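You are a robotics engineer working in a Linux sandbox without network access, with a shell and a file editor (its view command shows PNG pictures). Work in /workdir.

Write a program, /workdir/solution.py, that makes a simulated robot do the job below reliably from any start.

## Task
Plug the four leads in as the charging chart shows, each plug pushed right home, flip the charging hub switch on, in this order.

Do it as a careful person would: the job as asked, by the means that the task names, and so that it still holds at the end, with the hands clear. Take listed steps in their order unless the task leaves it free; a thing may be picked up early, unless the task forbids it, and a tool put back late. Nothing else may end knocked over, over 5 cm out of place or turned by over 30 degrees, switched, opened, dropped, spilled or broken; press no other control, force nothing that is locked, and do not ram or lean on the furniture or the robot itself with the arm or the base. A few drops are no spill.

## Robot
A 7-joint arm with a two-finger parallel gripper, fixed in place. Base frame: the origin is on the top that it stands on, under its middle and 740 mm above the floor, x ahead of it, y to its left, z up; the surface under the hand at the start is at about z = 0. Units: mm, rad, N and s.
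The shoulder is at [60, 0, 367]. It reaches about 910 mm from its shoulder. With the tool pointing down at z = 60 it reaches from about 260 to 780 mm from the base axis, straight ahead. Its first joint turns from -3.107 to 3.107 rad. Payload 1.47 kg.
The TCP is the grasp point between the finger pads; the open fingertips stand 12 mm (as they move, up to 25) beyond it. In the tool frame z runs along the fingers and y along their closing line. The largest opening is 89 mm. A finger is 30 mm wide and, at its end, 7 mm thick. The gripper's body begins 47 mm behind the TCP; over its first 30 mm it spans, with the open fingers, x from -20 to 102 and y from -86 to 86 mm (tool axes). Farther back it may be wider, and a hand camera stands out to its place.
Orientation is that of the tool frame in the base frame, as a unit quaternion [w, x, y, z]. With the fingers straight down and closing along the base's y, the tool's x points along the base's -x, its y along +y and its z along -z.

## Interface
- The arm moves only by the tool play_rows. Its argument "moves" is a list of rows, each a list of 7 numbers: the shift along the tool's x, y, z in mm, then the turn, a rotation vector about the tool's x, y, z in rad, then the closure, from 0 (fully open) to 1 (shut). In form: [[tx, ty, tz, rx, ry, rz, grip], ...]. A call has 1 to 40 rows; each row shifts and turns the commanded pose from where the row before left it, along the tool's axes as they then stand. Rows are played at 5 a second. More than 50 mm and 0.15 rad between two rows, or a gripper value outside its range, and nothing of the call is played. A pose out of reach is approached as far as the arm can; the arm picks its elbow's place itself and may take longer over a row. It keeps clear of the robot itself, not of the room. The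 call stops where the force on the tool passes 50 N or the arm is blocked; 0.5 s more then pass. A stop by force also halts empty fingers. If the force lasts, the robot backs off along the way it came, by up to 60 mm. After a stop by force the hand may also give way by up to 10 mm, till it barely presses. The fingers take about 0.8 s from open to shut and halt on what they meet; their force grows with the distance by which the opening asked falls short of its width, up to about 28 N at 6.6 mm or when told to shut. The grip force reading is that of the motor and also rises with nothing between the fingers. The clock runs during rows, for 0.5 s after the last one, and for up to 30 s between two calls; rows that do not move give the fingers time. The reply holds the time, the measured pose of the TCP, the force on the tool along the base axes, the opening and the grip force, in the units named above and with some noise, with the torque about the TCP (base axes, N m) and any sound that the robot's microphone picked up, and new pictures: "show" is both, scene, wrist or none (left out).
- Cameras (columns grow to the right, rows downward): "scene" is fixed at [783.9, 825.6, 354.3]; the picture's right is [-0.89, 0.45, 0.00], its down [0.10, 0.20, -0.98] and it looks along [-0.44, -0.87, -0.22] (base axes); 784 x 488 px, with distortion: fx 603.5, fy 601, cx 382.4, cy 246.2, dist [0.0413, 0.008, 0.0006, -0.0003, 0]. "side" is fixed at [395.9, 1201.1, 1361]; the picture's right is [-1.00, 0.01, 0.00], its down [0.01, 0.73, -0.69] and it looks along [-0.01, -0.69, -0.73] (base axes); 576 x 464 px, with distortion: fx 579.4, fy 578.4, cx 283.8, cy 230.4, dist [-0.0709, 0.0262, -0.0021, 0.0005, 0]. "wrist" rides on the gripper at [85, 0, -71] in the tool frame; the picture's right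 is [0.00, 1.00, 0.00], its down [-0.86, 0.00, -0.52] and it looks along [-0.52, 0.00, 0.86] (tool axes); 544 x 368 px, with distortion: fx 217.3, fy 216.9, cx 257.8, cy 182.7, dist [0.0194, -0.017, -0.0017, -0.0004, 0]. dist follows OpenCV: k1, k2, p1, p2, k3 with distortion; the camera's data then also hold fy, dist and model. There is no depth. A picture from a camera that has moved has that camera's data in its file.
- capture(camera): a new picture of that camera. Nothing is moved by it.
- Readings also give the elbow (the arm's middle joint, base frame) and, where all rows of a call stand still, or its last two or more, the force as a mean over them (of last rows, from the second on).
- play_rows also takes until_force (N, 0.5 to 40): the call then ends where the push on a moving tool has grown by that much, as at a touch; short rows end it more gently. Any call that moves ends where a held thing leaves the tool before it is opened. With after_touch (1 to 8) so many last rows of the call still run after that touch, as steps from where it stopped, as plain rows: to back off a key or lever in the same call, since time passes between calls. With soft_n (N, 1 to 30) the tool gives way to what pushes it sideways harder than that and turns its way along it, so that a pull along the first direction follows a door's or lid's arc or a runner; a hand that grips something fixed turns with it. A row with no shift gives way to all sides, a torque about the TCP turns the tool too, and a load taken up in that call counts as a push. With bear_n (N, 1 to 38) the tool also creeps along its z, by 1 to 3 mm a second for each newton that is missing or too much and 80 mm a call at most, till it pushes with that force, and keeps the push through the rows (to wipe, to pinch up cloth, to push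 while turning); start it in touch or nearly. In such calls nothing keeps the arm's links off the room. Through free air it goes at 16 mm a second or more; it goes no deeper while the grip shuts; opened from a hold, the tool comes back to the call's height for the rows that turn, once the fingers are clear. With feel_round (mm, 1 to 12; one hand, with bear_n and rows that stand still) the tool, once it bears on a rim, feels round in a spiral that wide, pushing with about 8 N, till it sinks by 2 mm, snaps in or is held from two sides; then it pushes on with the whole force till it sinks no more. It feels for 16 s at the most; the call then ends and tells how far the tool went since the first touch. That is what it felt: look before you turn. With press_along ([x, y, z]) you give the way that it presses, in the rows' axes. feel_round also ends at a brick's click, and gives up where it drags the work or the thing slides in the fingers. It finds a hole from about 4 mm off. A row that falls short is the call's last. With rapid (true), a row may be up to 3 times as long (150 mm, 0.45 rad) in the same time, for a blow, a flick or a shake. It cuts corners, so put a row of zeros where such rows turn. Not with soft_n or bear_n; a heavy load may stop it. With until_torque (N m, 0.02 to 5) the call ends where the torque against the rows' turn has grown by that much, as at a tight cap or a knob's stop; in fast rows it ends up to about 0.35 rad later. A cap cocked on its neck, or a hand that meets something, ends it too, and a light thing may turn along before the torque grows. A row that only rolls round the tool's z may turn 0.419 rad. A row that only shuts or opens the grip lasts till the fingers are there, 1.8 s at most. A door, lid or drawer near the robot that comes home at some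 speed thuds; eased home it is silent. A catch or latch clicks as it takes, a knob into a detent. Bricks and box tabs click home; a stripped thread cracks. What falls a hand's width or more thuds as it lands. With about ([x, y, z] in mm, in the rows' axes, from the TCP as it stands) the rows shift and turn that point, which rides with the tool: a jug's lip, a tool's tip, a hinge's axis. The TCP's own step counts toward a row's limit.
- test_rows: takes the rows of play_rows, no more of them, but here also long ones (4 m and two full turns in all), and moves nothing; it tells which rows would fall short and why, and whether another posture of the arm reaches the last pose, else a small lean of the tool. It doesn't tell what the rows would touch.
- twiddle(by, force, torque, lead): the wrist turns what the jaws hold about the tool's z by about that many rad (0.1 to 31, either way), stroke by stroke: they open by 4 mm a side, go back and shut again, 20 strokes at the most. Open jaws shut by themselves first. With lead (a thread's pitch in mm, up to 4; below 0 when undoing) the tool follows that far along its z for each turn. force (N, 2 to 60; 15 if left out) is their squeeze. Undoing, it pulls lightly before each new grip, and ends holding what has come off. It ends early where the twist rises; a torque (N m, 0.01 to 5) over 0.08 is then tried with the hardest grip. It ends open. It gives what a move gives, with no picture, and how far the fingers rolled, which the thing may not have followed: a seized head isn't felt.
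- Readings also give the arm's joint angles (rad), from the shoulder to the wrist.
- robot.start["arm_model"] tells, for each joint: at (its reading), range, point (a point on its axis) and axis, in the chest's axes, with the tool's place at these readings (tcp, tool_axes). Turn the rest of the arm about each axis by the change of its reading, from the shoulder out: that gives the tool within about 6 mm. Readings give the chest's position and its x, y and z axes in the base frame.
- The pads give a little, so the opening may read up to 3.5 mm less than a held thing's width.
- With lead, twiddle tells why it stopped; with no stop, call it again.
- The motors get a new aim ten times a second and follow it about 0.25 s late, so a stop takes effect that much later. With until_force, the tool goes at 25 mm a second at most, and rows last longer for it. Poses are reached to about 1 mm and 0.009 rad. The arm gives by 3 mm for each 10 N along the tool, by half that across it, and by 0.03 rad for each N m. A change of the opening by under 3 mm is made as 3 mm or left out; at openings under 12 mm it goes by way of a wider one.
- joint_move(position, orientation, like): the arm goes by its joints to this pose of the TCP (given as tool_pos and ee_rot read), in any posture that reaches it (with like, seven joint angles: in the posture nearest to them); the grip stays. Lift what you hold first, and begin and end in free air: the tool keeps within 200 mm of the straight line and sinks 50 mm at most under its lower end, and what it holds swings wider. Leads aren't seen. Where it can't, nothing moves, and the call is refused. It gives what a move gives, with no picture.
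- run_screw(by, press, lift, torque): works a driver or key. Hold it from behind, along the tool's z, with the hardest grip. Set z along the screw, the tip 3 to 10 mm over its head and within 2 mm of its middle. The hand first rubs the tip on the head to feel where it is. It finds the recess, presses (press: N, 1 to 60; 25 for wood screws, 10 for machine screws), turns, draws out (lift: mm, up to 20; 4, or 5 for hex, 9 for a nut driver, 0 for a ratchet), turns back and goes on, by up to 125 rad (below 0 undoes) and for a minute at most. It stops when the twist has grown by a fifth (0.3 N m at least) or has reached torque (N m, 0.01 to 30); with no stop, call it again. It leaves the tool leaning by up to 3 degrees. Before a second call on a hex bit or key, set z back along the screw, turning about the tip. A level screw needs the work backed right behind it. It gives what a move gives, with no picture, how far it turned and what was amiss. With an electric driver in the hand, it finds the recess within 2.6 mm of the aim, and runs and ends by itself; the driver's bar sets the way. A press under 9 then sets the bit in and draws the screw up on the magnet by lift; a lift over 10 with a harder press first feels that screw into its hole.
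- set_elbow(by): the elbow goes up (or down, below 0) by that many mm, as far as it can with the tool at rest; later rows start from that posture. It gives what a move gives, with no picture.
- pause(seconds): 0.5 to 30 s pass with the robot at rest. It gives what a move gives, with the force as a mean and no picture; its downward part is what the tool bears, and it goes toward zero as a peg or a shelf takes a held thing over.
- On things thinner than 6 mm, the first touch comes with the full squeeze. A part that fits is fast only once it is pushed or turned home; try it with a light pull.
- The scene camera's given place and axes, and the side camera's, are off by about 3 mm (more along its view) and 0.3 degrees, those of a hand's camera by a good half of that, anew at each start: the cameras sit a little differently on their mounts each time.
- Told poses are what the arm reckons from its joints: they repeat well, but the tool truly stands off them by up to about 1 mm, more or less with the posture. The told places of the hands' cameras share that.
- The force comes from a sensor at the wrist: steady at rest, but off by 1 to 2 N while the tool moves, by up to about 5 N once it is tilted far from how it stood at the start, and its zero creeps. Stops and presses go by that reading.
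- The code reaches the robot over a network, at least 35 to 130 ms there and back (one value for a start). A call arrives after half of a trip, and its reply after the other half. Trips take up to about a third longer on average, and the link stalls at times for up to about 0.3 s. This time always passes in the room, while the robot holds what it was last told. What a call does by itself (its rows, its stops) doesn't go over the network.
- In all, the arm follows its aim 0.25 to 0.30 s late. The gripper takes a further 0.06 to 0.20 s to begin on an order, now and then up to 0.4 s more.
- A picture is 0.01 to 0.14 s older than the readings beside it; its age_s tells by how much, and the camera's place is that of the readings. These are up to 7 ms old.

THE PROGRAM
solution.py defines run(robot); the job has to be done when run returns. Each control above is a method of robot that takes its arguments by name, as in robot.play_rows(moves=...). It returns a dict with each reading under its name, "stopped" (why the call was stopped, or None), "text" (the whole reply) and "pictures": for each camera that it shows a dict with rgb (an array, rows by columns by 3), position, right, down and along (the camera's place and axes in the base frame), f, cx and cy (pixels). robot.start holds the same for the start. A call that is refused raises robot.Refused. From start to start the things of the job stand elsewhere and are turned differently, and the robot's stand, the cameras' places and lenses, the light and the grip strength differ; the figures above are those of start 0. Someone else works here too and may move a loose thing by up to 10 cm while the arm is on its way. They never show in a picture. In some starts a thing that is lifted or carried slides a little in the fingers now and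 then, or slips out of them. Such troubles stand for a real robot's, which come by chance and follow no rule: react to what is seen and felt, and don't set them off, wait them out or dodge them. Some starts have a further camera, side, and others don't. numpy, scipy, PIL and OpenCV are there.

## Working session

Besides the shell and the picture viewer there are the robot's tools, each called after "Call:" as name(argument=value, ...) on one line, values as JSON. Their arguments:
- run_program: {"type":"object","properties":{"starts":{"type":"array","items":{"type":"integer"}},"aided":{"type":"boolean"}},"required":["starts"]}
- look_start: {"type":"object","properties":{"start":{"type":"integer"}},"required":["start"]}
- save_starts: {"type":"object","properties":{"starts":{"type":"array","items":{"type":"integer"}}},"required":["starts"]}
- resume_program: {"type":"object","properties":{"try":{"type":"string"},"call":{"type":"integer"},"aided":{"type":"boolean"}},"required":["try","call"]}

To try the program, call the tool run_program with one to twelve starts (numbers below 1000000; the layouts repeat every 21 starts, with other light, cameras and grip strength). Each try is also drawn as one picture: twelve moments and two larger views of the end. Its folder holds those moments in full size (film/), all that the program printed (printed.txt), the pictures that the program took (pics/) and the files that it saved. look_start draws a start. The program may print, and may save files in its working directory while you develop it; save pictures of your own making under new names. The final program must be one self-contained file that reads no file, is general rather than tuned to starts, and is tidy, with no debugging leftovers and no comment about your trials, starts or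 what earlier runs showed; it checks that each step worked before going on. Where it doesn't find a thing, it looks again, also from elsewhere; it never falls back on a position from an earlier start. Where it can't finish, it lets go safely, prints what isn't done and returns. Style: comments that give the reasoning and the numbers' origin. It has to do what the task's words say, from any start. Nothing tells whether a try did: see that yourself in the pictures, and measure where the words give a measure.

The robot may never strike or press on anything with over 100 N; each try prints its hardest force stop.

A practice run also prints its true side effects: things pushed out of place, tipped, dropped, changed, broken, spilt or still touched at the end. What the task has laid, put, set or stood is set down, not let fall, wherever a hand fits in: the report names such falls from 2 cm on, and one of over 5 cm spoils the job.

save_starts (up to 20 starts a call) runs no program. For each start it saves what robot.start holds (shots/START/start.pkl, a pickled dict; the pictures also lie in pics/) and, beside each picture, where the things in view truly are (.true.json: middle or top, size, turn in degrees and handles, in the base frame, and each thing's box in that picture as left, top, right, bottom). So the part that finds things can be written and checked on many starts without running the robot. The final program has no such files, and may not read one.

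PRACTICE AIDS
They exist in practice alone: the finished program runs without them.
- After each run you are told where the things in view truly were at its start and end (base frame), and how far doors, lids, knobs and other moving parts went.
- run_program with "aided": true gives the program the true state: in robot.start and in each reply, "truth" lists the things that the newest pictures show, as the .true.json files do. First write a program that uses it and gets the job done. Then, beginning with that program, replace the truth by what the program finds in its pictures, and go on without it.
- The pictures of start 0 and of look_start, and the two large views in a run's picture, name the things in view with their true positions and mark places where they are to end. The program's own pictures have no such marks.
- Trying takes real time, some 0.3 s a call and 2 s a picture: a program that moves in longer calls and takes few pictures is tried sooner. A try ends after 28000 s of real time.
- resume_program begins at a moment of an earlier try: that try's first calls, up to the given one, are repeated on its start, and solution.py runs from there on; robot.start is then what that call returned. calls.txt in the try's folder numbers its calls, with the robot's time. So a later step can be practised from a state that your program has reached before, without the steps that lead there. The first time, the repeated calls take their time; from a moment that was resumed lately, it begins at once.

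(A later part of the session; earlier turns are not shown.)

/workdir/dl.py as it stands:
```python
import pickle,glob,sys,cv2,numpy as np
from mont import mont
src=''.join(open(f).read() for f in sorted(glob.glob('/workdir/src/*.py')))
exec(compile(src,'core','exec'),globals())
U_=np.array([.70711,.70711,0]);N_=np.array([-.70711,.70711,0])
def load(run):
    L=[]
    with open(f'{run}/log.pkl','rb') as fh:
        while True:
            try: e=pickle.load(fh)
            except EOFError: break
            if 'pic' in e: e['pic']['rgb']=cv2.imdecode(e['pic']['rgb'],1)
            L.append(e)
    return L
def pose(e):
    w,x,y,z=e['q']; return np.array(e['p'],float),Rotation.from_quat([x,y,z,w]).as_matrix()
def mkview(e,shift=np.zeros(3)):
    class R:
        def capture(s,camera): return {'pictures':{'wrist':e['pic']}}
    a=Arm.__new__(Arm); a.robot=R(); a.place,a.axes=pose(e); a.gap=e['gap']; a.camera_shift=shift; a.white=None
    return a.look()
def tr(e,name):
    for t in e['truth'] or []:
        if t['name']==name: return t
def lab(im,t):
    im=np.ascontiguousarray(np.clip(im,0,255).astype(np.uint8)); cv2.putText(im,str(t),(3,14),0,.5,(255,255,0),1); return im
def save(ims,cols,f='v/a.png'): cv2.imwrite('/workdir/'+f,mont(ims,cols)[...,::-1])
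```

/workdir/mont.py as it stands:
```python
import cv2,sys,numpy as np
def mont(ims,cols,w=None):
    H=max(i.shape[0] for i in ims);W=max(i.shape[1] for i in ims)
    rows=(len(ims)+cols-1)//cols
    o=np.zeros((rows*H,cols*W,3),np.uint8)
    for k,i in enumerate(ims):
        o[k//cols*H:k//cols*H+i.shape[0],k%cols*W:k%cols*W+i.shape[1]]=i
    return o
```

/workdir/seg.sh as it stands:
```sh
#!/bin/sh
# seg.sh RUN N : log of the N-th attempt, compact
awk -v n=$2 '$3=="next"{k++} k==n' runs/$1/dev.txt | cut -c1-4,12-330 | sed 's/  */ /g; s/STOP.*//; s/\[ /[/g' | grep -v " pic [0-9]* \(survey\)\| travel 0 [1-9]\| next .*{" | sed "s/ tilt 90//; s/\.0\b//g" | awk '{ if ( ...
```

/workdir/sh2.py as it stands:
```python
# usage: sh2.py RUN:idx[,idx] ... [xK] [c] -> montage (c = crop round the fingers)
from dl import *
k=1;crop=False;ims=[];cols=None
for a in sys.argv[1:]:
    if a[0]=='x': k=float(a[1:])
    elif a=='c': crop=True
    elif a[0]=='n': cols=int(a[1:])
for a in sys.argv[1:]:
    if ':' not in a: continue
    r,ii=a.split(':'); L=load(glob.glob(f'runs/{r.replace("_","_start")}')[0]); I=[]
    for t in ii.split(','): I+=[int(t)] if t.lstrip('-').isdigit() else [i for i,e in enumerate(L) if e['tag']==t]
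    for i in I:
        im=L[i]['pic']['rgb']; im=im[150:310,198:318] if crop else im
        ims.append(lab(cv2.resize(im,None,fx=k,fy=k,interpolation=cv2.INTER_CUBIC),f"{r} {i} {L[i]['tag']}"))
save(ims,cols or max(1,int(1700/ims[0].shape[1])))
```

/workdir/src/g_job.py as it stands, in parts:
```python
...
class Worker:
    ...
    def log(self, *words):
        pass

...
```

View /workdir/runs/020_start44/film.png

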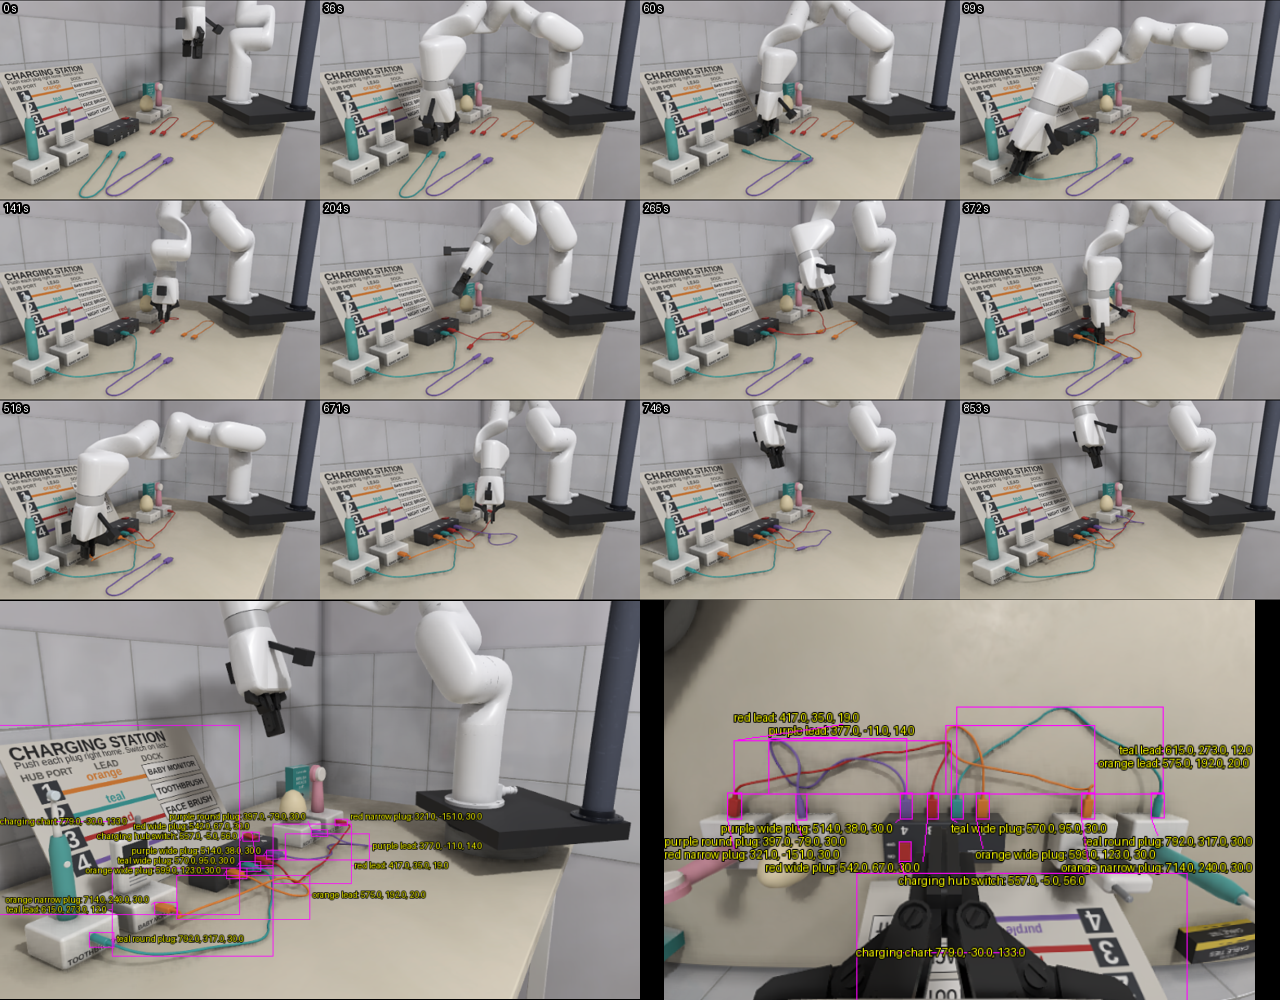

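```bash
cd /workdir && python3 sh2.py 020_44:101,99 x2 && cat > /tmp/tr.py <<'E'
import pickle,sys,numpy as np
run,name=sys.argv[1],sys.argv[2]
f=open(f'/workdir/runs/{run}/log.pkl','rb'); k=0; last=None
while True:
    try: e=pickle.load(f)
    except EOFError: break
    for t in e['truth'] or []:
        if t['name']==name:
            cur=(tuple(t['centre']),t['yaw'],t['tilt'])
            if cur!=last: print(k,e['tag'],round(e['t']),cur)
            last=cur
    k+=1
E
python3 /tmp/tr.py 020_start44 'red narrow plug' | tail -22
```

```text
0 find 0 ((451.0, 40.0, 5.0), -34.0, 90)
25 ready 148 ((487.0, 32.0, 5.0), -80.0, 90)
26 survey 167 ((495.0, 29.0, 5.0), -87.0, 90)
29 survey 199 ((493.0, 182.0, 5.0), -34.0, 87)
33 lifted 221 ((493.0, 181.0, 55.0), -33.0, 87)
34 ready 238 ((306.0, -143.0, 32.0), -135.0, 87)
35 survey 259 ((318.0, -155.0, 31.0), -136.0, 87)
47 lifted 338 ((318.0, -155.0, 31.0), -136.0, 88)
48 trouble 346 ((320.0, -152.0, 30.0), -147.0, 90)
49 survey 358 ((321.0, -151.0, 30.0), -150.0, 90)
53 survey 392 ((321.0, -151.0, 30.0), -150.0, 91)
68 ready 516 ((321.0, -151.0, 30.0), -151.0, 91)
88 survey 746 ((321.0, -151.0, 30.0), -152.0, 91)
```

View /workdir/v/a.png

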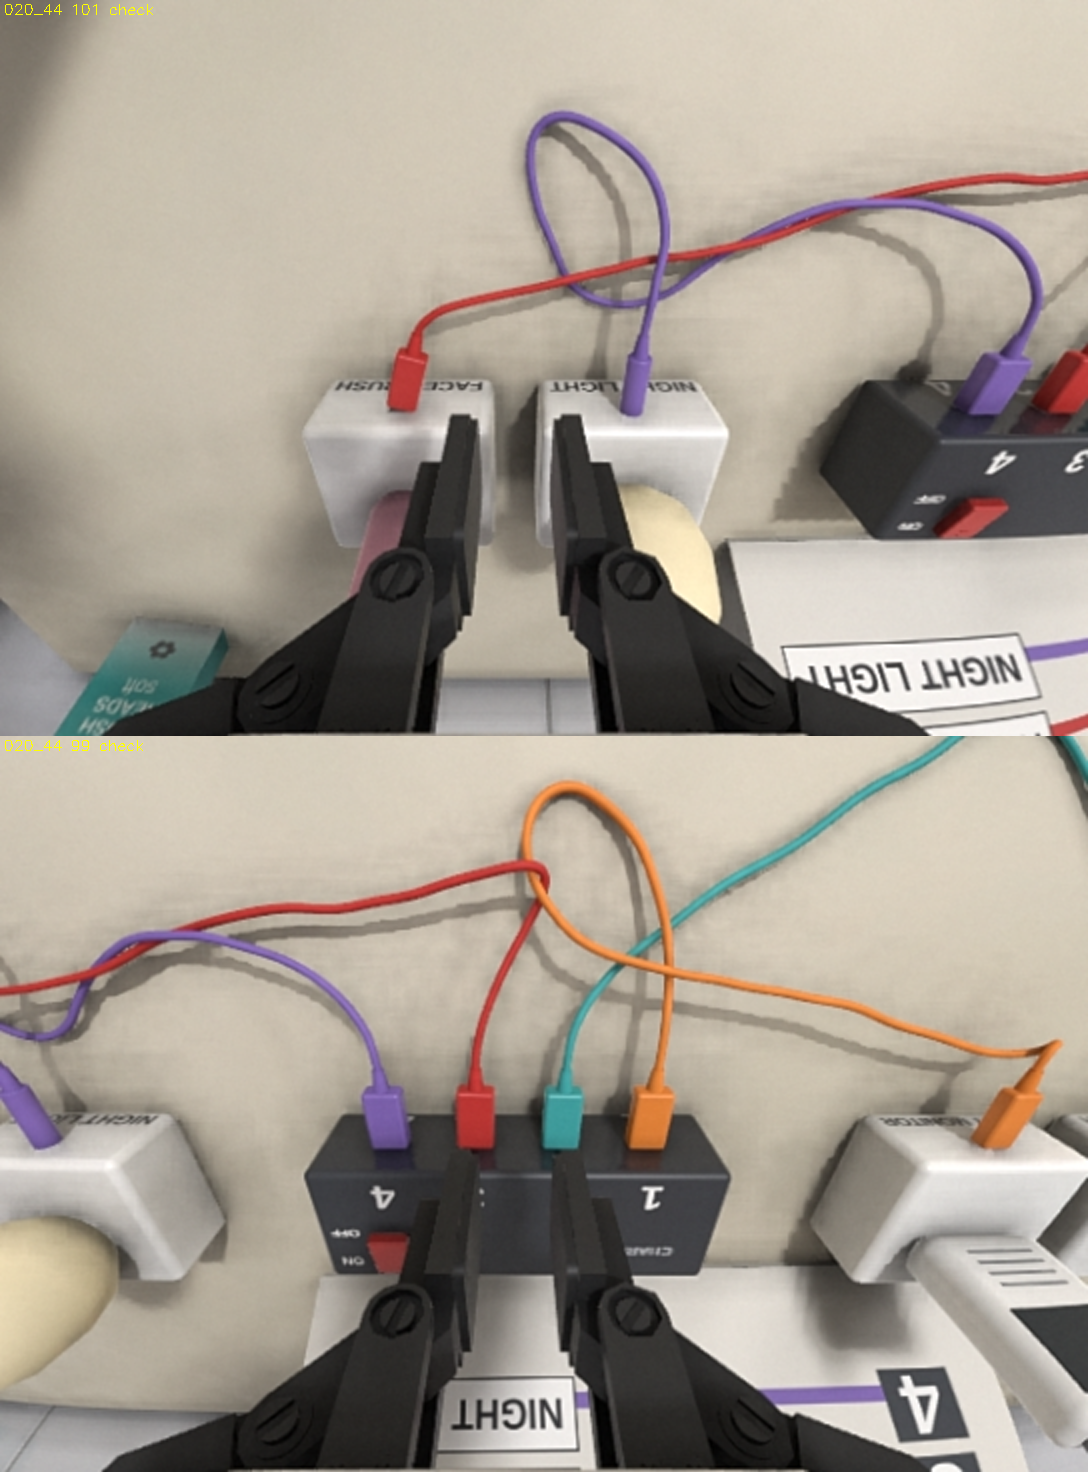

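```bash
cd /workdir && cat sv.py; python3 sv.py 020_44::3:12
```

```text
# sv.py RUN PLUGNAME [from to] : the survey before each attempt at that plug
from dl import *
import re
ims=[]
for a in sys.argv[1:]:
    run,name,*rg=a.split(':'); d='runs/'+run.replace('_','_start'); L=load(d); last=None; I=[]
    for l in open(d+'/dev.txt'):
        w=l.split()
        if len(w)>4 and w[2]=='pic' and w[4]=='survey' and (last is None or fresh): last=int(w[3]); fresh=False
        if len(w)>3 and w[2]=='next':
            fresh=True
            if name in l.split('{')[0]: I.append(last)
    for i in (I[int(rg[0]):int(rg[1])] if rg else I): ims.append(lab(cv2.resize(L[i]['pic']['rgb'][0:230,60:460],None,fx=1.4,fy=1.4,interpolation=cv2.INTER_CUBIC),f'{run} {i}'))
save(ims,3)
```

View /workdir/v/a.png

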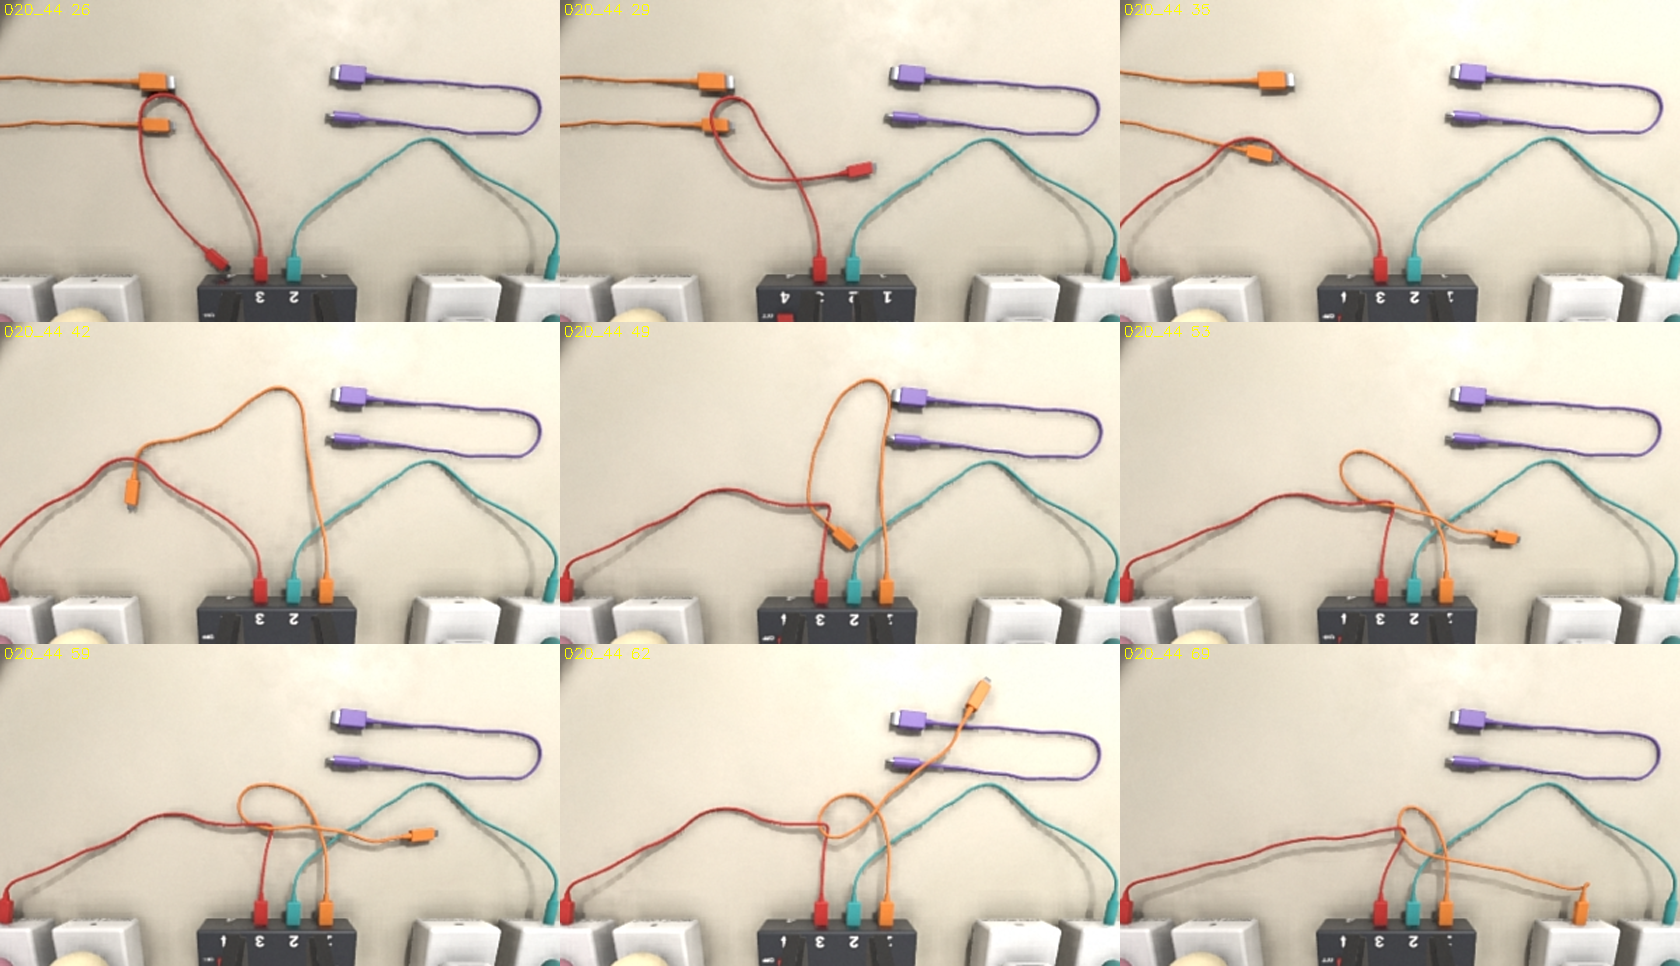

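```bash
cd /workdir && grep -h "caught\| feel " runs/020_*/dev.txt | cut -c12-120; echo; sh seg.sh 020_start28 7; echo; sh seg.sh 020_start29 5; echo; sh seg.sh 020_start29 7; echo; sh seg.sh 020_start54 2; echo; sh seg.sh 020_start44 9
```

```text
 feel True [0.49 0.07 -0.2] [-0.71 -0.42 -0.9]
 feel True [0.42 0.0 -0.2] [-0.14 -0.42 -0.7]
 caught True True
 TROUBLE the lead is caught
 feel True [0.14 0.14 -0.1] [1.27 0.28 -0.4]
 feel True [-0.14 0.0 0.1] [0.71 1.27 -1.2]
 caught False True
 feel True [1.41 -0.0 -0.3] [1.2 0.78 -0.6]
 feel False [-2.55 0.0 0.6] [1.56 1.27 -0.1]
 caught False False
 feel True [2.69 -0.14 0.7] [0.85 0.14 0.1]
 feel True [-0.99 -0.28 0.2] [1.06 0.35 -0.6]
 caught False True
 feel True [0.14 -0.0 0.0] [0.35 0.49 -0.7]
 feel True [-0.14 0.0 0.1] [0.71 -0.0 -0.7]
 caught True True
 feel True [0.14 0.14 -0.1] [-0.71 0.71 0.0]
 feel True [-0.14 0.14 -0.1] [0.43 0.56 0.0]
 caught True True
 feel True [0.07 0.07 0.0] [-0.56 0.57 -0.1]
 feel True [-0.07 0.07 0.0] [0.35 0.35 -0.5]
 caught True True
 feel True [0.07 0.07 0.0] [-2.34 -1.05 0.3]
 feel True [0.14 0.14 -0.1] [-0.5 -0.92 -0.5]
 caught False True
 feel True [0.21 0.07 -0.1] [-0.28 0.42 0.1]
 feel True [0.21 0.07 -0.1] [-0.21 0.35 0.1]
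 caught False True
 feel True [2.19 -0.07 0.1] [-1.06 0.5 0.0]
 feel False [-2.76 -0.21 0.0] [-0.21 0.92 0.2]
 caught False False
 feel True [0.21 0.07 -0.1] [-1.2 -0.92 1.0]
 feel True [-0.07 0.07 -0.1] [-0.28 -0.71 0.7]
 caught True True
 feel True [0.21 0.07 -0.1] [-2.05 -0.78 1.6]
 feel True [0.14 0.14 0.0] [-0.57 -0.99 0.1]
 caught True True

| next face #36 | top <red narrow [-263. 188.] yaw -85 mis 0.01 | err [-0.4 0.5 0.1] tilt 87 z [0, 11]> #37 #38 | stereo <red narrow [-263. 188.] yaw -85 mis 0.02 roll 0 dip 2 up -1.2 | err [-0.2 0.8 -1.7] tilt 87 z [0, 11]> | litter [0 0] | travel 80 1 | travel 110 1 | lay out 0 14 21 | travel 80 1 | travel 110 1 | TROUBLE no clear way for the arm 

| next port4 #28 | top <purple wide [116. 65.] yaw 63 mis 0.02 | err [1.1 -0.8 -2.7] tilt 77 z [-2, 19]> #29 | stereo <purple wide [116. 65.] yaw 63 mis 0.02 roll 0 dip 11 up -0.5 | err [1.1 -0.5 -3.8] tilt 77 z [-2, 19]> | litter [0.19 0.19] #30 | hover <purple wide [115. 64.] yaw 63 mis 0.02 roll 0 dip 11 up 0.3 | err [0.5 -0.7 -3.1] tilt 77 z [-2, 19]> | touch [-1.16 3.14 -0.8] [0.7 1.3 2.2] | gap 17.2 4.72 | pressed 17.2 [-0.4 0.1 1.1] -1.2 | pressed2 17.2 [-0.1 0.5 0.6] -1.2 #31 | true [-0.67 -0.06 2.99] 11 | slide [-1 5] 17.2 #32 | true [-1.28 0.4 2.82] 11 | slide [-1 5] 17.2 | TROUBLE the plug has slipped | lay down [-50.1 120 0] 0.29 0 230.37 

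| next port4 #40 | top <purple wide [-24. 177.] yaw 133 mis 0.01 | err [0.4 0.1 -3.7] tilt 76 z [-2, 19]> #41 #42 | stereo <purple wide [-24. 176.] yaw 133 mis 0.02 roll 0 dip 13 up -0.4 | err [1.1 -0. -4.8] tilt 76 z [-2, 19]> | litter [0 0] #43 | hover <purple wide [-23. 176.] yaw 133 mis 0.03 roll 0 dip 13 up 0.3 | err [0.3 -0.4 -4.2] tilt 76 z [-2, 19]> | touch [-0.08 -0.73 -0.7] [-0.5 0.4 0.8] | gap 17.2 5.19 | pressed 17.2 [-0.4 0.4 -0.3] -2.6 | pressed2 17.2 [-0.1 0.5 0.5] -2.6 #44 | true [-0.23 0.09 2.93] 9 | slide [0 5] 17.2 #45 | true [-0.38 0.22 2.03] 9 | slide [0 5] 16.8 | TROUBLE the plug has slipped | BAD 80 1.2 

#13 | top <teal round [77. 38.] yaw -88 mis 0.02 | err [0.6 1. -0.3] z [0, 11]> #14 | stereo <teal round [76. 38.] yaw -88 mis 0.03 roll 0 dip -0 up -1.3 | err [0.9 0.9 -1.8] z [0, 11]> | litter [0 0] #15 | hover <teal round [77. 38.] yaw -88 mis 0.03 | err [0.5 1.2 -0.3] z [0, 11]> | route 42.35 0.45 10 [0 0 0] | touch [-0.42 0.36 -0.28] [-0.1 -0.4 1] | gap 10.8 0 #16 | true [-0.35 -0.25 0.08] 0 | slide [13 -4] 10.8 #17 | true [-1.15 -0.21 0.18] 0 | slide [14 -3] 10.8 #18 | lay down [-78.6 32.3 0] -0.42 0 73.92 | TROUBLE the plug has slipped 

#54 | top <orange narrow [135. 77.] yaw 33 mis 0.07 | err [-0.2 0.7 -3.4] tilt 77 z [-1, 18]> | stereo <orange narrow [133. 77.] yaw 33 mis 0.01 roll 0 dip 23 up 11.2 | err [-5.4 0.7 5.2] tilt 77 z [-1, 18]> | litter [2.29 2.29] #55 | hover <orange narrow [135. 76.] yaw 34 mis 0.04 | err [0.8 0.8 -3.4] tilt 77 z [-1, 18]> | route -78.83 0 10 [0 0 0] | touch [0.59 -0.07 -0.7] [0.6 -0.1 0.9] | gap 14 0 #56 | true [-0.41 -0.57 3.66] 13 | slide [-1 7] 14 #57 | true [0.41 -0.9 3.24] 13 | slide [-1 7] 14 #58 | lay down [50 -0.1 0] 0.07 0 100.32 | TROUBLE the plug has slipped 
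```

```bash
cd /workdir && python3 st3.py 020 2>&1 | head -70 | cut -c1-260
```

```text
020_start27 
   f0 z0..11 (r0 d0 u-0.9 m0.04) g10.9^0.0 [-0.89 -0.19 -0.41] 0  [-1.0 -2.0] 10.9  [-0.86 0.07 0.06] 0  [0.0 -3.0] 10.9  finish night True 
   f0 z0..10 (r0 d0 u-0.6 m0.03) g16.8^0.0 draw out lay[-95.0 -0.1 0.0] 0.44 0.0 103  
   f0 z0..10 (r0 d0 u-0.5 m0.03) g16.8^0.0 [-0.09 0.44 -0.23] 0  [-1.0 -2.0] 16.8  BAD120,1.2 
   C0 z0..12 (r0 d0 u-0.1 m0.03) g17.5^0.0 [0.28 0.13 0.33] 0  [0.0 0.0] 17.5  BAD120,-1.2 
   f0 z0..11 (r0 d0 u-0.1 m0.03) g17.2^0.0 [1.17 0.1 0.27] 0  [0.0 0.0] 17.2  BAD80,0 
   f1 z0..11 (r0 d0 u-0.3 m0.02) g17.2^0.0 [-0.15 -0.4 -0.35] 1  [-1.0 -1.0] 17.2  lay[-0.0 50.0 0.0] -1.0 0.0 167.64  
   f1 z0..11 (r0 d1 u-0.9 m0.02) g16.8^0.0 [1.18 -0.18 0.16] 1  [0.0 1.0] 16.8  BAD80,-1.2 
   f2 z0..11 (r0 d2 u-0.8 m0.02) g16.8^0.0 [0.43 0.32 -0.55] 2  [-2.0 -1.0] 16.8  BAD120,0
020_start28 
   f0 z0..10 (r0 d-0 u-1.6 m0.03) g16.7^0.0 [0.07 0.26 0.17] 0  [-1.0 -1.0] 16.7  [-0.47 -0.34 -0.51] -1  [-1.0 -2.0] 17.2  finish port3 True 
   f0 z0..9 (r0 d0 u-1.5 m0.03) g14.1^0.0 lay[49.5 49.4 0.0] 0.36 0.0 103  
   f0 z0..9 (r0 d-0 u-0.9 m0.04) g14.1^0.0 lay[87.8 36.3 0.0] 0.3 0.0 103  
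   f11 z-1..16 (r0 d12 u-1.5 m0.04) g14.1^4.95 P14.1:0.5]-4.2 P14.1:0.2]-4.3 [0.25 0.6 0.35] 0  [0.0 1.0] 14.1  BAD120,-1.2 
   f0 z0..9 (r0 d-0 u-1.5 m0.03) g14.1^0.0 [-0.48 0.81 -0.55] 0  [-2.0 0.0] 14.1  BAD120,0 
   f0 z0..9 (r0 d-0 u-1.6 m0.03) g14.1^0.0 [0.27 0.43 -0.7] 0  [-3.0 0.0] 14.1  BAD120,-1.2 
   f3 z0..11 (r0 d2 u-1.2 m0.02) TROUBLE no clear way for 
   f3 z0..11 (r0 d2 u-0.6 m0.02) TROUBLE no clear way for
020_start29 
   f0 z0..11 (r0 d-0 u-1.1 m0.04) g10.8^0.0 lay[-70.0 -0.2 0.0] -0.05 0.0 103  
   f0 z0..12 (r0 d-0 u-1.5 m0.04) g10.8^0.0 [0.78 0.18 -0.6] 0  [0.0 -2.0] 10.8  [-0.17 -0.25 -1.12] 0  [-1.0 -3.0] 10.8  finish night True 
   f0 z0..10 (r0 d0 u-0.7 m0.02) g17.2^0.0 [-0.28 -0.11 -0.11] 0  [-1.0 -2.0] 17.2  BAD120,0 
   f0 z1..11 (r0 d-0 u-0.0 m0.03) g17.2^0.0 draw out [0.31 -0.12 -0.27] 0  [-1.0 -1.0] 17.2  lay[46.3 -19.0 0.0] -1.58 0.0 137.66  
   f13 z-2..19 (r0 d11 u-0.5 m0.02) g17.2^4.72 P17.2:1.1]-1.2 P17.2:0.6]-1.2 [-0.67 -0.06 2.99] 11  [-1.0 5.0] 17.2  [-1.28 0.4 2.82] 11  [-1.0 5.0] 17.2  TROUBLE the plug has slipped lay[-50.1 120.0 0.0] 0.29 0.0 230.37  
   f9 z-1..16 (r0 d8 u-0.5 m0.02) g16.8^3.74 P16.8:0.0]-0.6 P16.8:0.7]-0.4 [-0.96 0.26 2.28] 8  [0.0 4.0] 16.8  [-0.37 0.39 2.28] 8  [-1.0 3.0] 16.8  BAD120,0 
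   f14 z-2..19 (r0 d13 u-0.4 m0.02) g17.2^5.19 P17.2:-0.3]-2.6 P17.2:0.5]-2.6 [-0.23 0.09 2.93] 9  [0.0 5.0] 17.2  [-0.38 0.22 2.03] 9  [0.0 5.0] 16.8  TROUBLE the plug has slipped BAD80,1.2 
   f14 z-2..20 (r0 d14 u-0.5 m0.02) g17.2^5.51 P17.2:0.7]-6.3 P16.8:0.5]-6.0 [0.68 -0.32 1.2] 2  [1.0 2.0] 16.8  BAD80,-1.2 
   C24 z-4..27 (r0 d21 u-0.1 m0.03) g1.6^0.0 lay[-87.9 36.1 0.0] 0.81 0.0 113 
020_start40 
   f0 z0..10 (r0 d-0 u1.5 m0.02) g16.8^0.0 [3.25 -1.64 1.44] 0  [0.0 3.0] 16.8  [2.21 2.09 0.36] 0  [2.0 3.0] 17.2  finish port3 True 
   f-1 z0..9 (r0 d0 u-0.3 m0.02) g14.0^0.0 draw out [1.23 0.47 -0.07] 0  [-3.0 -1.0] 14.0  BAD80,-1.2 
   f0 z0..9 (r0 d-0 u-1.3 m0.02) g14.0^0.0 [1.59 1.82 0.03] 0  [-1.0 -1.0] 14.0  BAD120,-1.2 
   f1 z0..9 (r0 d0 u-2.6 m0.02) g2.0^0.0 lay[124.5 -123.0 0.0] -1.06 0.0 93  
   f0 z0..9 (r0 d-0 u-1.5 m0.05) g14.0^0.0 [-0.44 0.06 -0.35] 0  [-2.0 -1.0] 14.0  BAD120,0 
   f0 z0..9 (r0 d-0 u-0.2 m0.02) g14.0^0.0 [-0.76 0.23 -0.02] 0  [-1.0 -1.0] 14.0  BAD120,1.2 
   f1 z0..10 (r0 d0 u-1.1 m0.02) g14.0^0.0 lay[-120.4 49.0 0.0] -0.67 0.0 103  
   f0 z0..9 (r0 d-0 u-1.9 m0.03) g14.0^0.0 [0.42 0.9 -0.65] 0  [-3.0 -1.0] 14.0  BAD120,0
020_start42 
   f0 z0..10 (r0 d0 u-1.7 m0.02) g16.8^0.0 [0.37 -0.25 -0.9] 0  [-3.0 -2.0] 16.8  [-0.35 -0.13 -0.88] 0  [-2.0 -3.0] 17.1  finish port3 True 
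   f0 z0..9 (r0 d-0 u-1.7 m0.02) g13.9^0.0 [0.12 -0.36 0.28] 0  [-1.0 0.0] 13.9  [0.0 -0.23 -0.49] 0  [-2.0 -2.0] 13.9  finish face True 
   f0 z0..11 (r0 d-0 u-0.9 m0.04) g10.7^0.0 lay[-36.4 87.7 0.0] -0.75 0.0 103  
   f1 z0..12 (r0 d1 u-1.9 m0.05) g10.7^0.0 [-0.88 -0.08 0.46] 1  [1.0 0.0] 10.7  [-1.72 0.07 0.35] 1  [0.0 -4.0] 10.7  finish tooth True 
   f0 z0..10 (r0 d-0 u-1.1 m0.03) g16.8^0.0 [-0.66 -0.05 -0.25] 0  [-1.0 -1.0] 16.8  [-1.03 -0.44 -0.37] 0  [-1.0 -3.0] 17.1  finish port2 True 
   f0 z0..10 (r0 d0 u-2.1 m0.07) g16.8^0.0 [-1.03 -0.01 0.1] 0  [-2.0 -1.0] 16.8  [-0.09 -0.23 -1.05] -3  [-1.0 -5.0] 16.8  finish port1 True 
   f0 z0..9 (r0 d-1 u-1.7 m0.04) g13.9^0.0 [-0.94 -0.22 -0.43] 0  [-2.0 -2.0] 13.9  [-1.0 -0.43 -0.36] 0  [-2.0 -4.0] 13.9  finish baby True 
   f0 z0..10 (r0 d-0 u-1.0 m0.04) g17.1^0.0 [-1.78 -0.03 -0.65] 0  [0.0 -2.0] 17.1  [-1.76 -0.5 -0.33] 0  [-1.0 -5.0] 17.1  finish port4 True 
   f0 z0..11 (r0 d-0 u-1.6 m0.03) g10.7^0.0 [-1.37 -0.06 0.05] 0  [0.0 1.0] 10.7  [-1.03 0.1 -0.34] 0  [-1.0 -4.0] 10.7  finish night True
020_start44 
   f0 z0..10 (r0 d-0 u-1.5 m0.03) g16.8^0.0 [0.69 0.09 0.2] 0  [-2.0 -1.0] 16.8  [0.93 0.32 -0.58] 0  [-1.0 -2.0] 17.2  finish port2 True 
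   f0 z0..11 (r0 d-1 u-1.2 m0.03) g10.8^0.0 [1.21 -0.36 0.18] 0  [0.0 -2.0] 10.8  [0.92 0.02 -0.2] 0  [-1.0 -3.0] 10.8  finish tooth True 
   f0 z0..10 (r0 d-0 u-1.4 m0.03) g17.2^0.0 [0.7 -0.61 0.05] 0  [0.0 0.0] 17.2  [1.11 0.14 0.28] -2  [-1.0 -4.0] 17.2  finish port3 True 
   f0 z0..9 (r0 d-1 u-1.7 m0.04) g2.8^0.0 lay[92.0 91.8 0.0] 0.61 0.0 143  
   f3 z0..11 (r0 d2 u-2.2 m0.02) g14.0^0.0 [0.68 -0.58 1.05] 3  [-1.0 1.0] 14.0  [0.75 0.28 0.48] 3  [-3.0 -1.0] 14.0  finish face True 
   f0 z0..10 (r0 d1 u-1.4 m0.09) g16.8^0.0 [0.73 -0.53 0.4] 0  [0.0 1.0] 16.8  [1.2 -0.1 0.56] 0  [-1.0 -2.0] 17.2  finish port1 True 
   f0 z0..9 (r0 d-0 u-0.3 m0.04) g14.0^0.0 [1.26 0.3 -0.15] 0  [-2.0 -2.0] 14.0  lay[130.0 -0.2 0.0] 1.0 0.0 86.89  TROUBLE the lead is caught 
   C5 z-1..14 (r0 d4 u-0.6 m0.09) g14.0^0.0 lay[130.0 -0.2 0.0] 0.26 0.0 103  
   f13 z-1..18 (r0 d23 u11.2 m0.01) g14.0^0.0 [-0.41 -0.57 3.66] 13  [-1.0 7.0] 14.0  [0.41 -0.9 3.24] 13  [-1.0 7.0] 14.0  lay[50.0 -0.1 0.0] 0.07 0.0 100.32  TROUBLE the plug has slipped 
   f8 z-1..15 (r0 d5 u-0.9 m0.08) g14.0^0.0 lay[0.2 175.0 0.0] 0.94 0.0 103  
   f8 z-1..14 (r0 d6 u-0.8 m0.06) g14.0^3.04 P14.0:0.8]-3.9 P14.0:0.4]-3.9 [1.24 -0.7 0.93] 0  [0.0 1.0] 14.0  [2.14 -0.02 0.43] -1  [0.0 -1.0] 14.0  finish baby True 
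   f0 z0..10 (r0 d-0 u-0.9 m0.03) g16.8^0.0 [0.45 0.94 -0.15] 0  [-1.0 -1.0] 16.8  [0.82 -0.44 -0.1] 0  [0.0 -2.0] 17.2  finish port4 True 
   f0 z-1..12 (r0 d0 u-0.7 m0.03) g2.8^0.0 draw out lay[-175.0 0.2 0.0] 0.28 0.0 143  
   f0 z0..11 (r0 d-0 u-1.6 m0.12) g10.8^0.0 draw out lay[-130.0 0.2 0.0] -0.08 0.0 103  
   f1 z0..12 (r0 d2 u-0.9 m0.12) g10.8^0.0 draw out lay[95.0 -0.1 0.0] 2.4 0.0 103  
   f2 z-1..13 (r0 d2 u-1.9 m0.03) g10.8^0.0 lay[26.9 64.6 0.0] 0.81 0.0 103  
   f2 z-1..13 (r0 d3 u-2.1 m0.04) g10.8^0.0 [-0.73 -0.49 0.75] 2  [0.0 0.0] 10.8  [-0.19 0.43 0.49] 2  [-2.0 -3.0] 10.8  finish night True
020_start45 
   f0 z0..10 (r0 d-0 u-1.2 m0.03) g17.1^0.0 [-0.45 -0.07 0.31] 0  [-1.0 0.0] 17.1  [0.79 -0.18 0.6] 0  [0.0 0.0] 17.1  finish port3 True 
   f0 z0..9 (r0 d-1 u-1.0 m0.03) g14.8^0.0 lay[124.0 123.5 0.0] 0.98 0.0 103  
   f0 z0..9 (r0 d-5 u-1.7 m0.04) g2.8^0.0 lay[124.0 123.5 0.0] 1.21 0.0 143  
   f11 z-1..16 (r0 d11 u-1.0 m0.03) g14.0^4.71 P14.0:-0.3]-3.9 P14.0:-0.4]-3.7 [0.8 -0.34 0.65] 0  [1.0 2.0] 14.0  [0.8 -0.56 0.81] 0  [1.0 1.0] 14.0  finish face True 
```

```bash
cd /workdir && python3 sh2.py 020_54:16,17 020_40:0 x1 n3; python3 - <<'E'
from dl import *
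import glob
for d in sorted(glob.glob('runs/020_*')):
    L=load(d); print(d[-2:],np.round(L[0]['extra']['shift'],1), [l[12:170] for l in open(d+'/dev.txt') if ' station ' in l][0].strip())
E
grep -h " true " runs/020_start40/dev.txt | cut -c12-60 | head -4
```

```text
 true [3.25 -1.64 1.44] 0 
 true [2.21 2.09 0.36] 0 
 true [1.23 0.47 -0.07] 0 
 true [1.59 1.82 0.03] 0 Traceback (most recent call last):
  File "<stdin>", line 4, in <module>
IndexError: list index out of range
```

View /workdir/v/a.png

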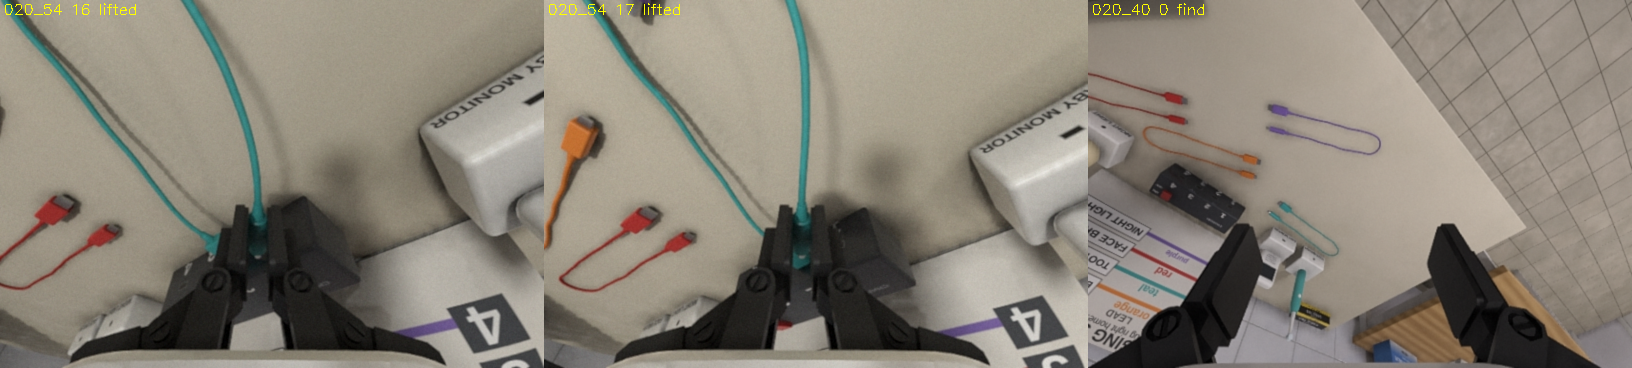

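```bash
cd /workdir && cat dl.py; python3 - <<'E'
from dl import *
import glob
for d in sorted(glob.glob('runs/020_*')):
    L=load(d); print(d[-2:],np.round(L[0]['extra']['shift'],1), ([l[20:170] for l in open(d+'/dev.txt') if ' station ' in l]+[''])[0].strip())
E
grep -h " true \| top \| touch " runs/020_start40/dev.txt | cut -c12-120 | head -14
```

```text
import pickle,glob,sys,cv2,numpy as np
from mont import mont
src=''.join(open(f).read() for f in sorted(glob.glob('/workdir/src/*.py')))
exec(compile(src,'core','exec'),globals())
U_=np.array([.70711,.70711,0]);N_=np.array([-.70711,.70711,0])
def load(run):
    L=[]
    with open(f'{run}/log.pkl','rb') as fh:
        while True:
            try: e=pickle.load(fh)
            except EOFError: break
            if 'pic' in e: e['pic']['rgb']=cv2.imdecode(e['pic']['rgb'],1)
            L.append(e)
    return L
def pose(e):
    w,x,y,z=e['q']; return np.array(e['p'],float),Rotation.from_quat([x,y,z,w]).as_matrix()
def mkview(e,shift=np.zeros(3)):
    class R:
        def capture(s,camera): return {'pictures':{'wrist':e['pic']}}
    a=Arm.__new__(Arm); a.robot=R(); a.place,a.axes=pose(e); a.gap=e['gap']; a.camera_shift=shift; a.white=None
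    return a.look()
def tr(e,name):
    for t in e['truth'] or []:
        if t['name']==name: return t
def lab(im,t):
    im=np.ascontiguousarray(np.clip(im,0,255).astype(np.uint8)); cv2.putText(im,str(t),(3,14),0,.5,(255,255,0),1); return im
def save(ims,cols,f='v/a.png'): cv2.imwrite('/workdir/'+f,mont(ims,cols)[...,::-1])
27 [ 0.6 -0.7 -1.3] 
28 [ 2.2  0.3 -3.1] 
29 [0.7 0.8 1.5] 
40 [0.4 0.6 2.9] 
42 [-1.8 -1.2  1.6] 314.95 [59.6 -0.4 29.8] [-60.4 -0.3 29.8] [-335.1 -0.1 29.8] [225.0 -0.5 29.8] [335.0 -0.6 29.8] [-335.1 -0.1 29.8] [-225.5 -0.1 29.8] ['narrow', 'rou
44 [-0.  -0.5  4. ] 315.07 [60.6 1.3 29.8] [-59.4 1.2 29.8] [-334.3 0.8 29.8] [225.6 1.5 29.8] [335.4 1.7 29.8] [-334.3 0.8 29.8] [-224.1 1.0 29.8] ['narrow', 'round', 'n
45 [ 0.6  0.8 -2.2] 315.12 [60.6 0.1 29.8] [-59.4 -0.2 29.8] [-334.9 -0.8 29.8] [225.4 0.4 29.8] [334.8 0.6 29.8] [-334.9 -0.8 29.8] [-224.7 -0.6 29.8] ['narrow', 'round'
46 [-0.2 -1.7  0.5] 314.96 [60.5 -0.1 29.8] [-59.5 0.0 29.8] [-334.3 0.2 29.8] [225.5 -0.2 29.8] [335.6 -0.3 29.8] [-334.3 0.2 29.8] [-224.6 0.1 29.8] ['narrow', 'round',
51 [-0.6 -0.8 -1.2] 315.15 [59.6 0.4 29.8] [-60.4 0.1 29.8] [-335.5 -0.6 29.8] [225.0 0.8 29.8] [335.1 1.1 29.8] [-335.5 -0.6 29.8] [-224.6 -0.4 29.8] ['narrow', 'round',
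52 [ 1.2 -0.2 -0.5] 315.04 [60.0 -0.3 29.8] [-60.0 -0.4 29.8] [-335.1 -0.6 29.8] [225.2 -0.2 29.8] [335.3 -0.1 29.8] [-335.1 -0.6 29.8] [-224.7 -0.5 29.8] ['narrow', 'rou
53 [ 1.1 -0.7 -0.8] 315.0 [59.3 0.7 29.8] [-60.7 0.7 29.8] [-335.6 0.7 29.8] [224.4 0.7 29.8] [334.2 0.7 29.8] [-335.6 0.7 29.8] [-225.4 0.7 29.8] ['narrow', 'round', 'na
54 [0.9 0.5 0.9] 314.83 [60.7 -0.0 29.8] [-59.3 0.3 29.8] [-334.3 1.2 29.8] [225.5 -0.5 29.8] [336.0 -0.9 29.8] [-334.3 1.2 29.8] [-225.0 0.8 29.8] ['narrow', 'round',
 top <red wide [-157.  137.] yaw 74 mis 0.02 | err [-3.8 -0.1  0. ] tilt 90 z [0.0, 10.0]>
 touch [0.3 0.16 0.15] [-0.4 -0.4 0.8] STOP 6: the force on the tool 
 true [3.25 -1.64 1.44] 0 
 true [2.21 2.09 0.36] 0 
 top <red narrow [-118.   90.] yaw -29 mis 0.01 | err [-1.2 -0.2 -0.1] tilt 91 z [0.0, 9.0]>
 touch [0.44 0.07 -0.68] [-0.3 -0.1 0.7] STOP 6: the force on the tool 
 true [1.23 0.47 -0.07] 0 
 top <red narrow [-198.  183.] yaw -83 mis 0.01 | err [-1.1 -0.9 -0.1] tilt 90 z [0.0, 9.0]>
 touch [0.41 0.62 -1.1] [-0.1 -0.5 3.8] STOP 6: the force on the tool 
 true [1.59 1.82 0.03] 0 
 top <red narrow [-177.  278.] yaw -127 mis 0.02 | err [ 1.7  0.1 -0.3] tilt 89 z [0.0, 9.0]>
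 touch [0.28 0.06 -0.25] [-0.2 -0.2 0.8] STOP 6: the force on the tool 
 top <red narrow [-44. 242.] yaw 179 mis 0.02 | err [ 0.7  1.4 -0.1] tilt 90 z [0.0, 9.0]>
 touch [0.19 -0.38 -0.7] [0.1 -0.3 0.6] STOP 6: the force on the tool 
```

```bash
cd /workdir && python3 sv.py 017_20::0:6 020_53::0:3
```

```text
(no output)
```

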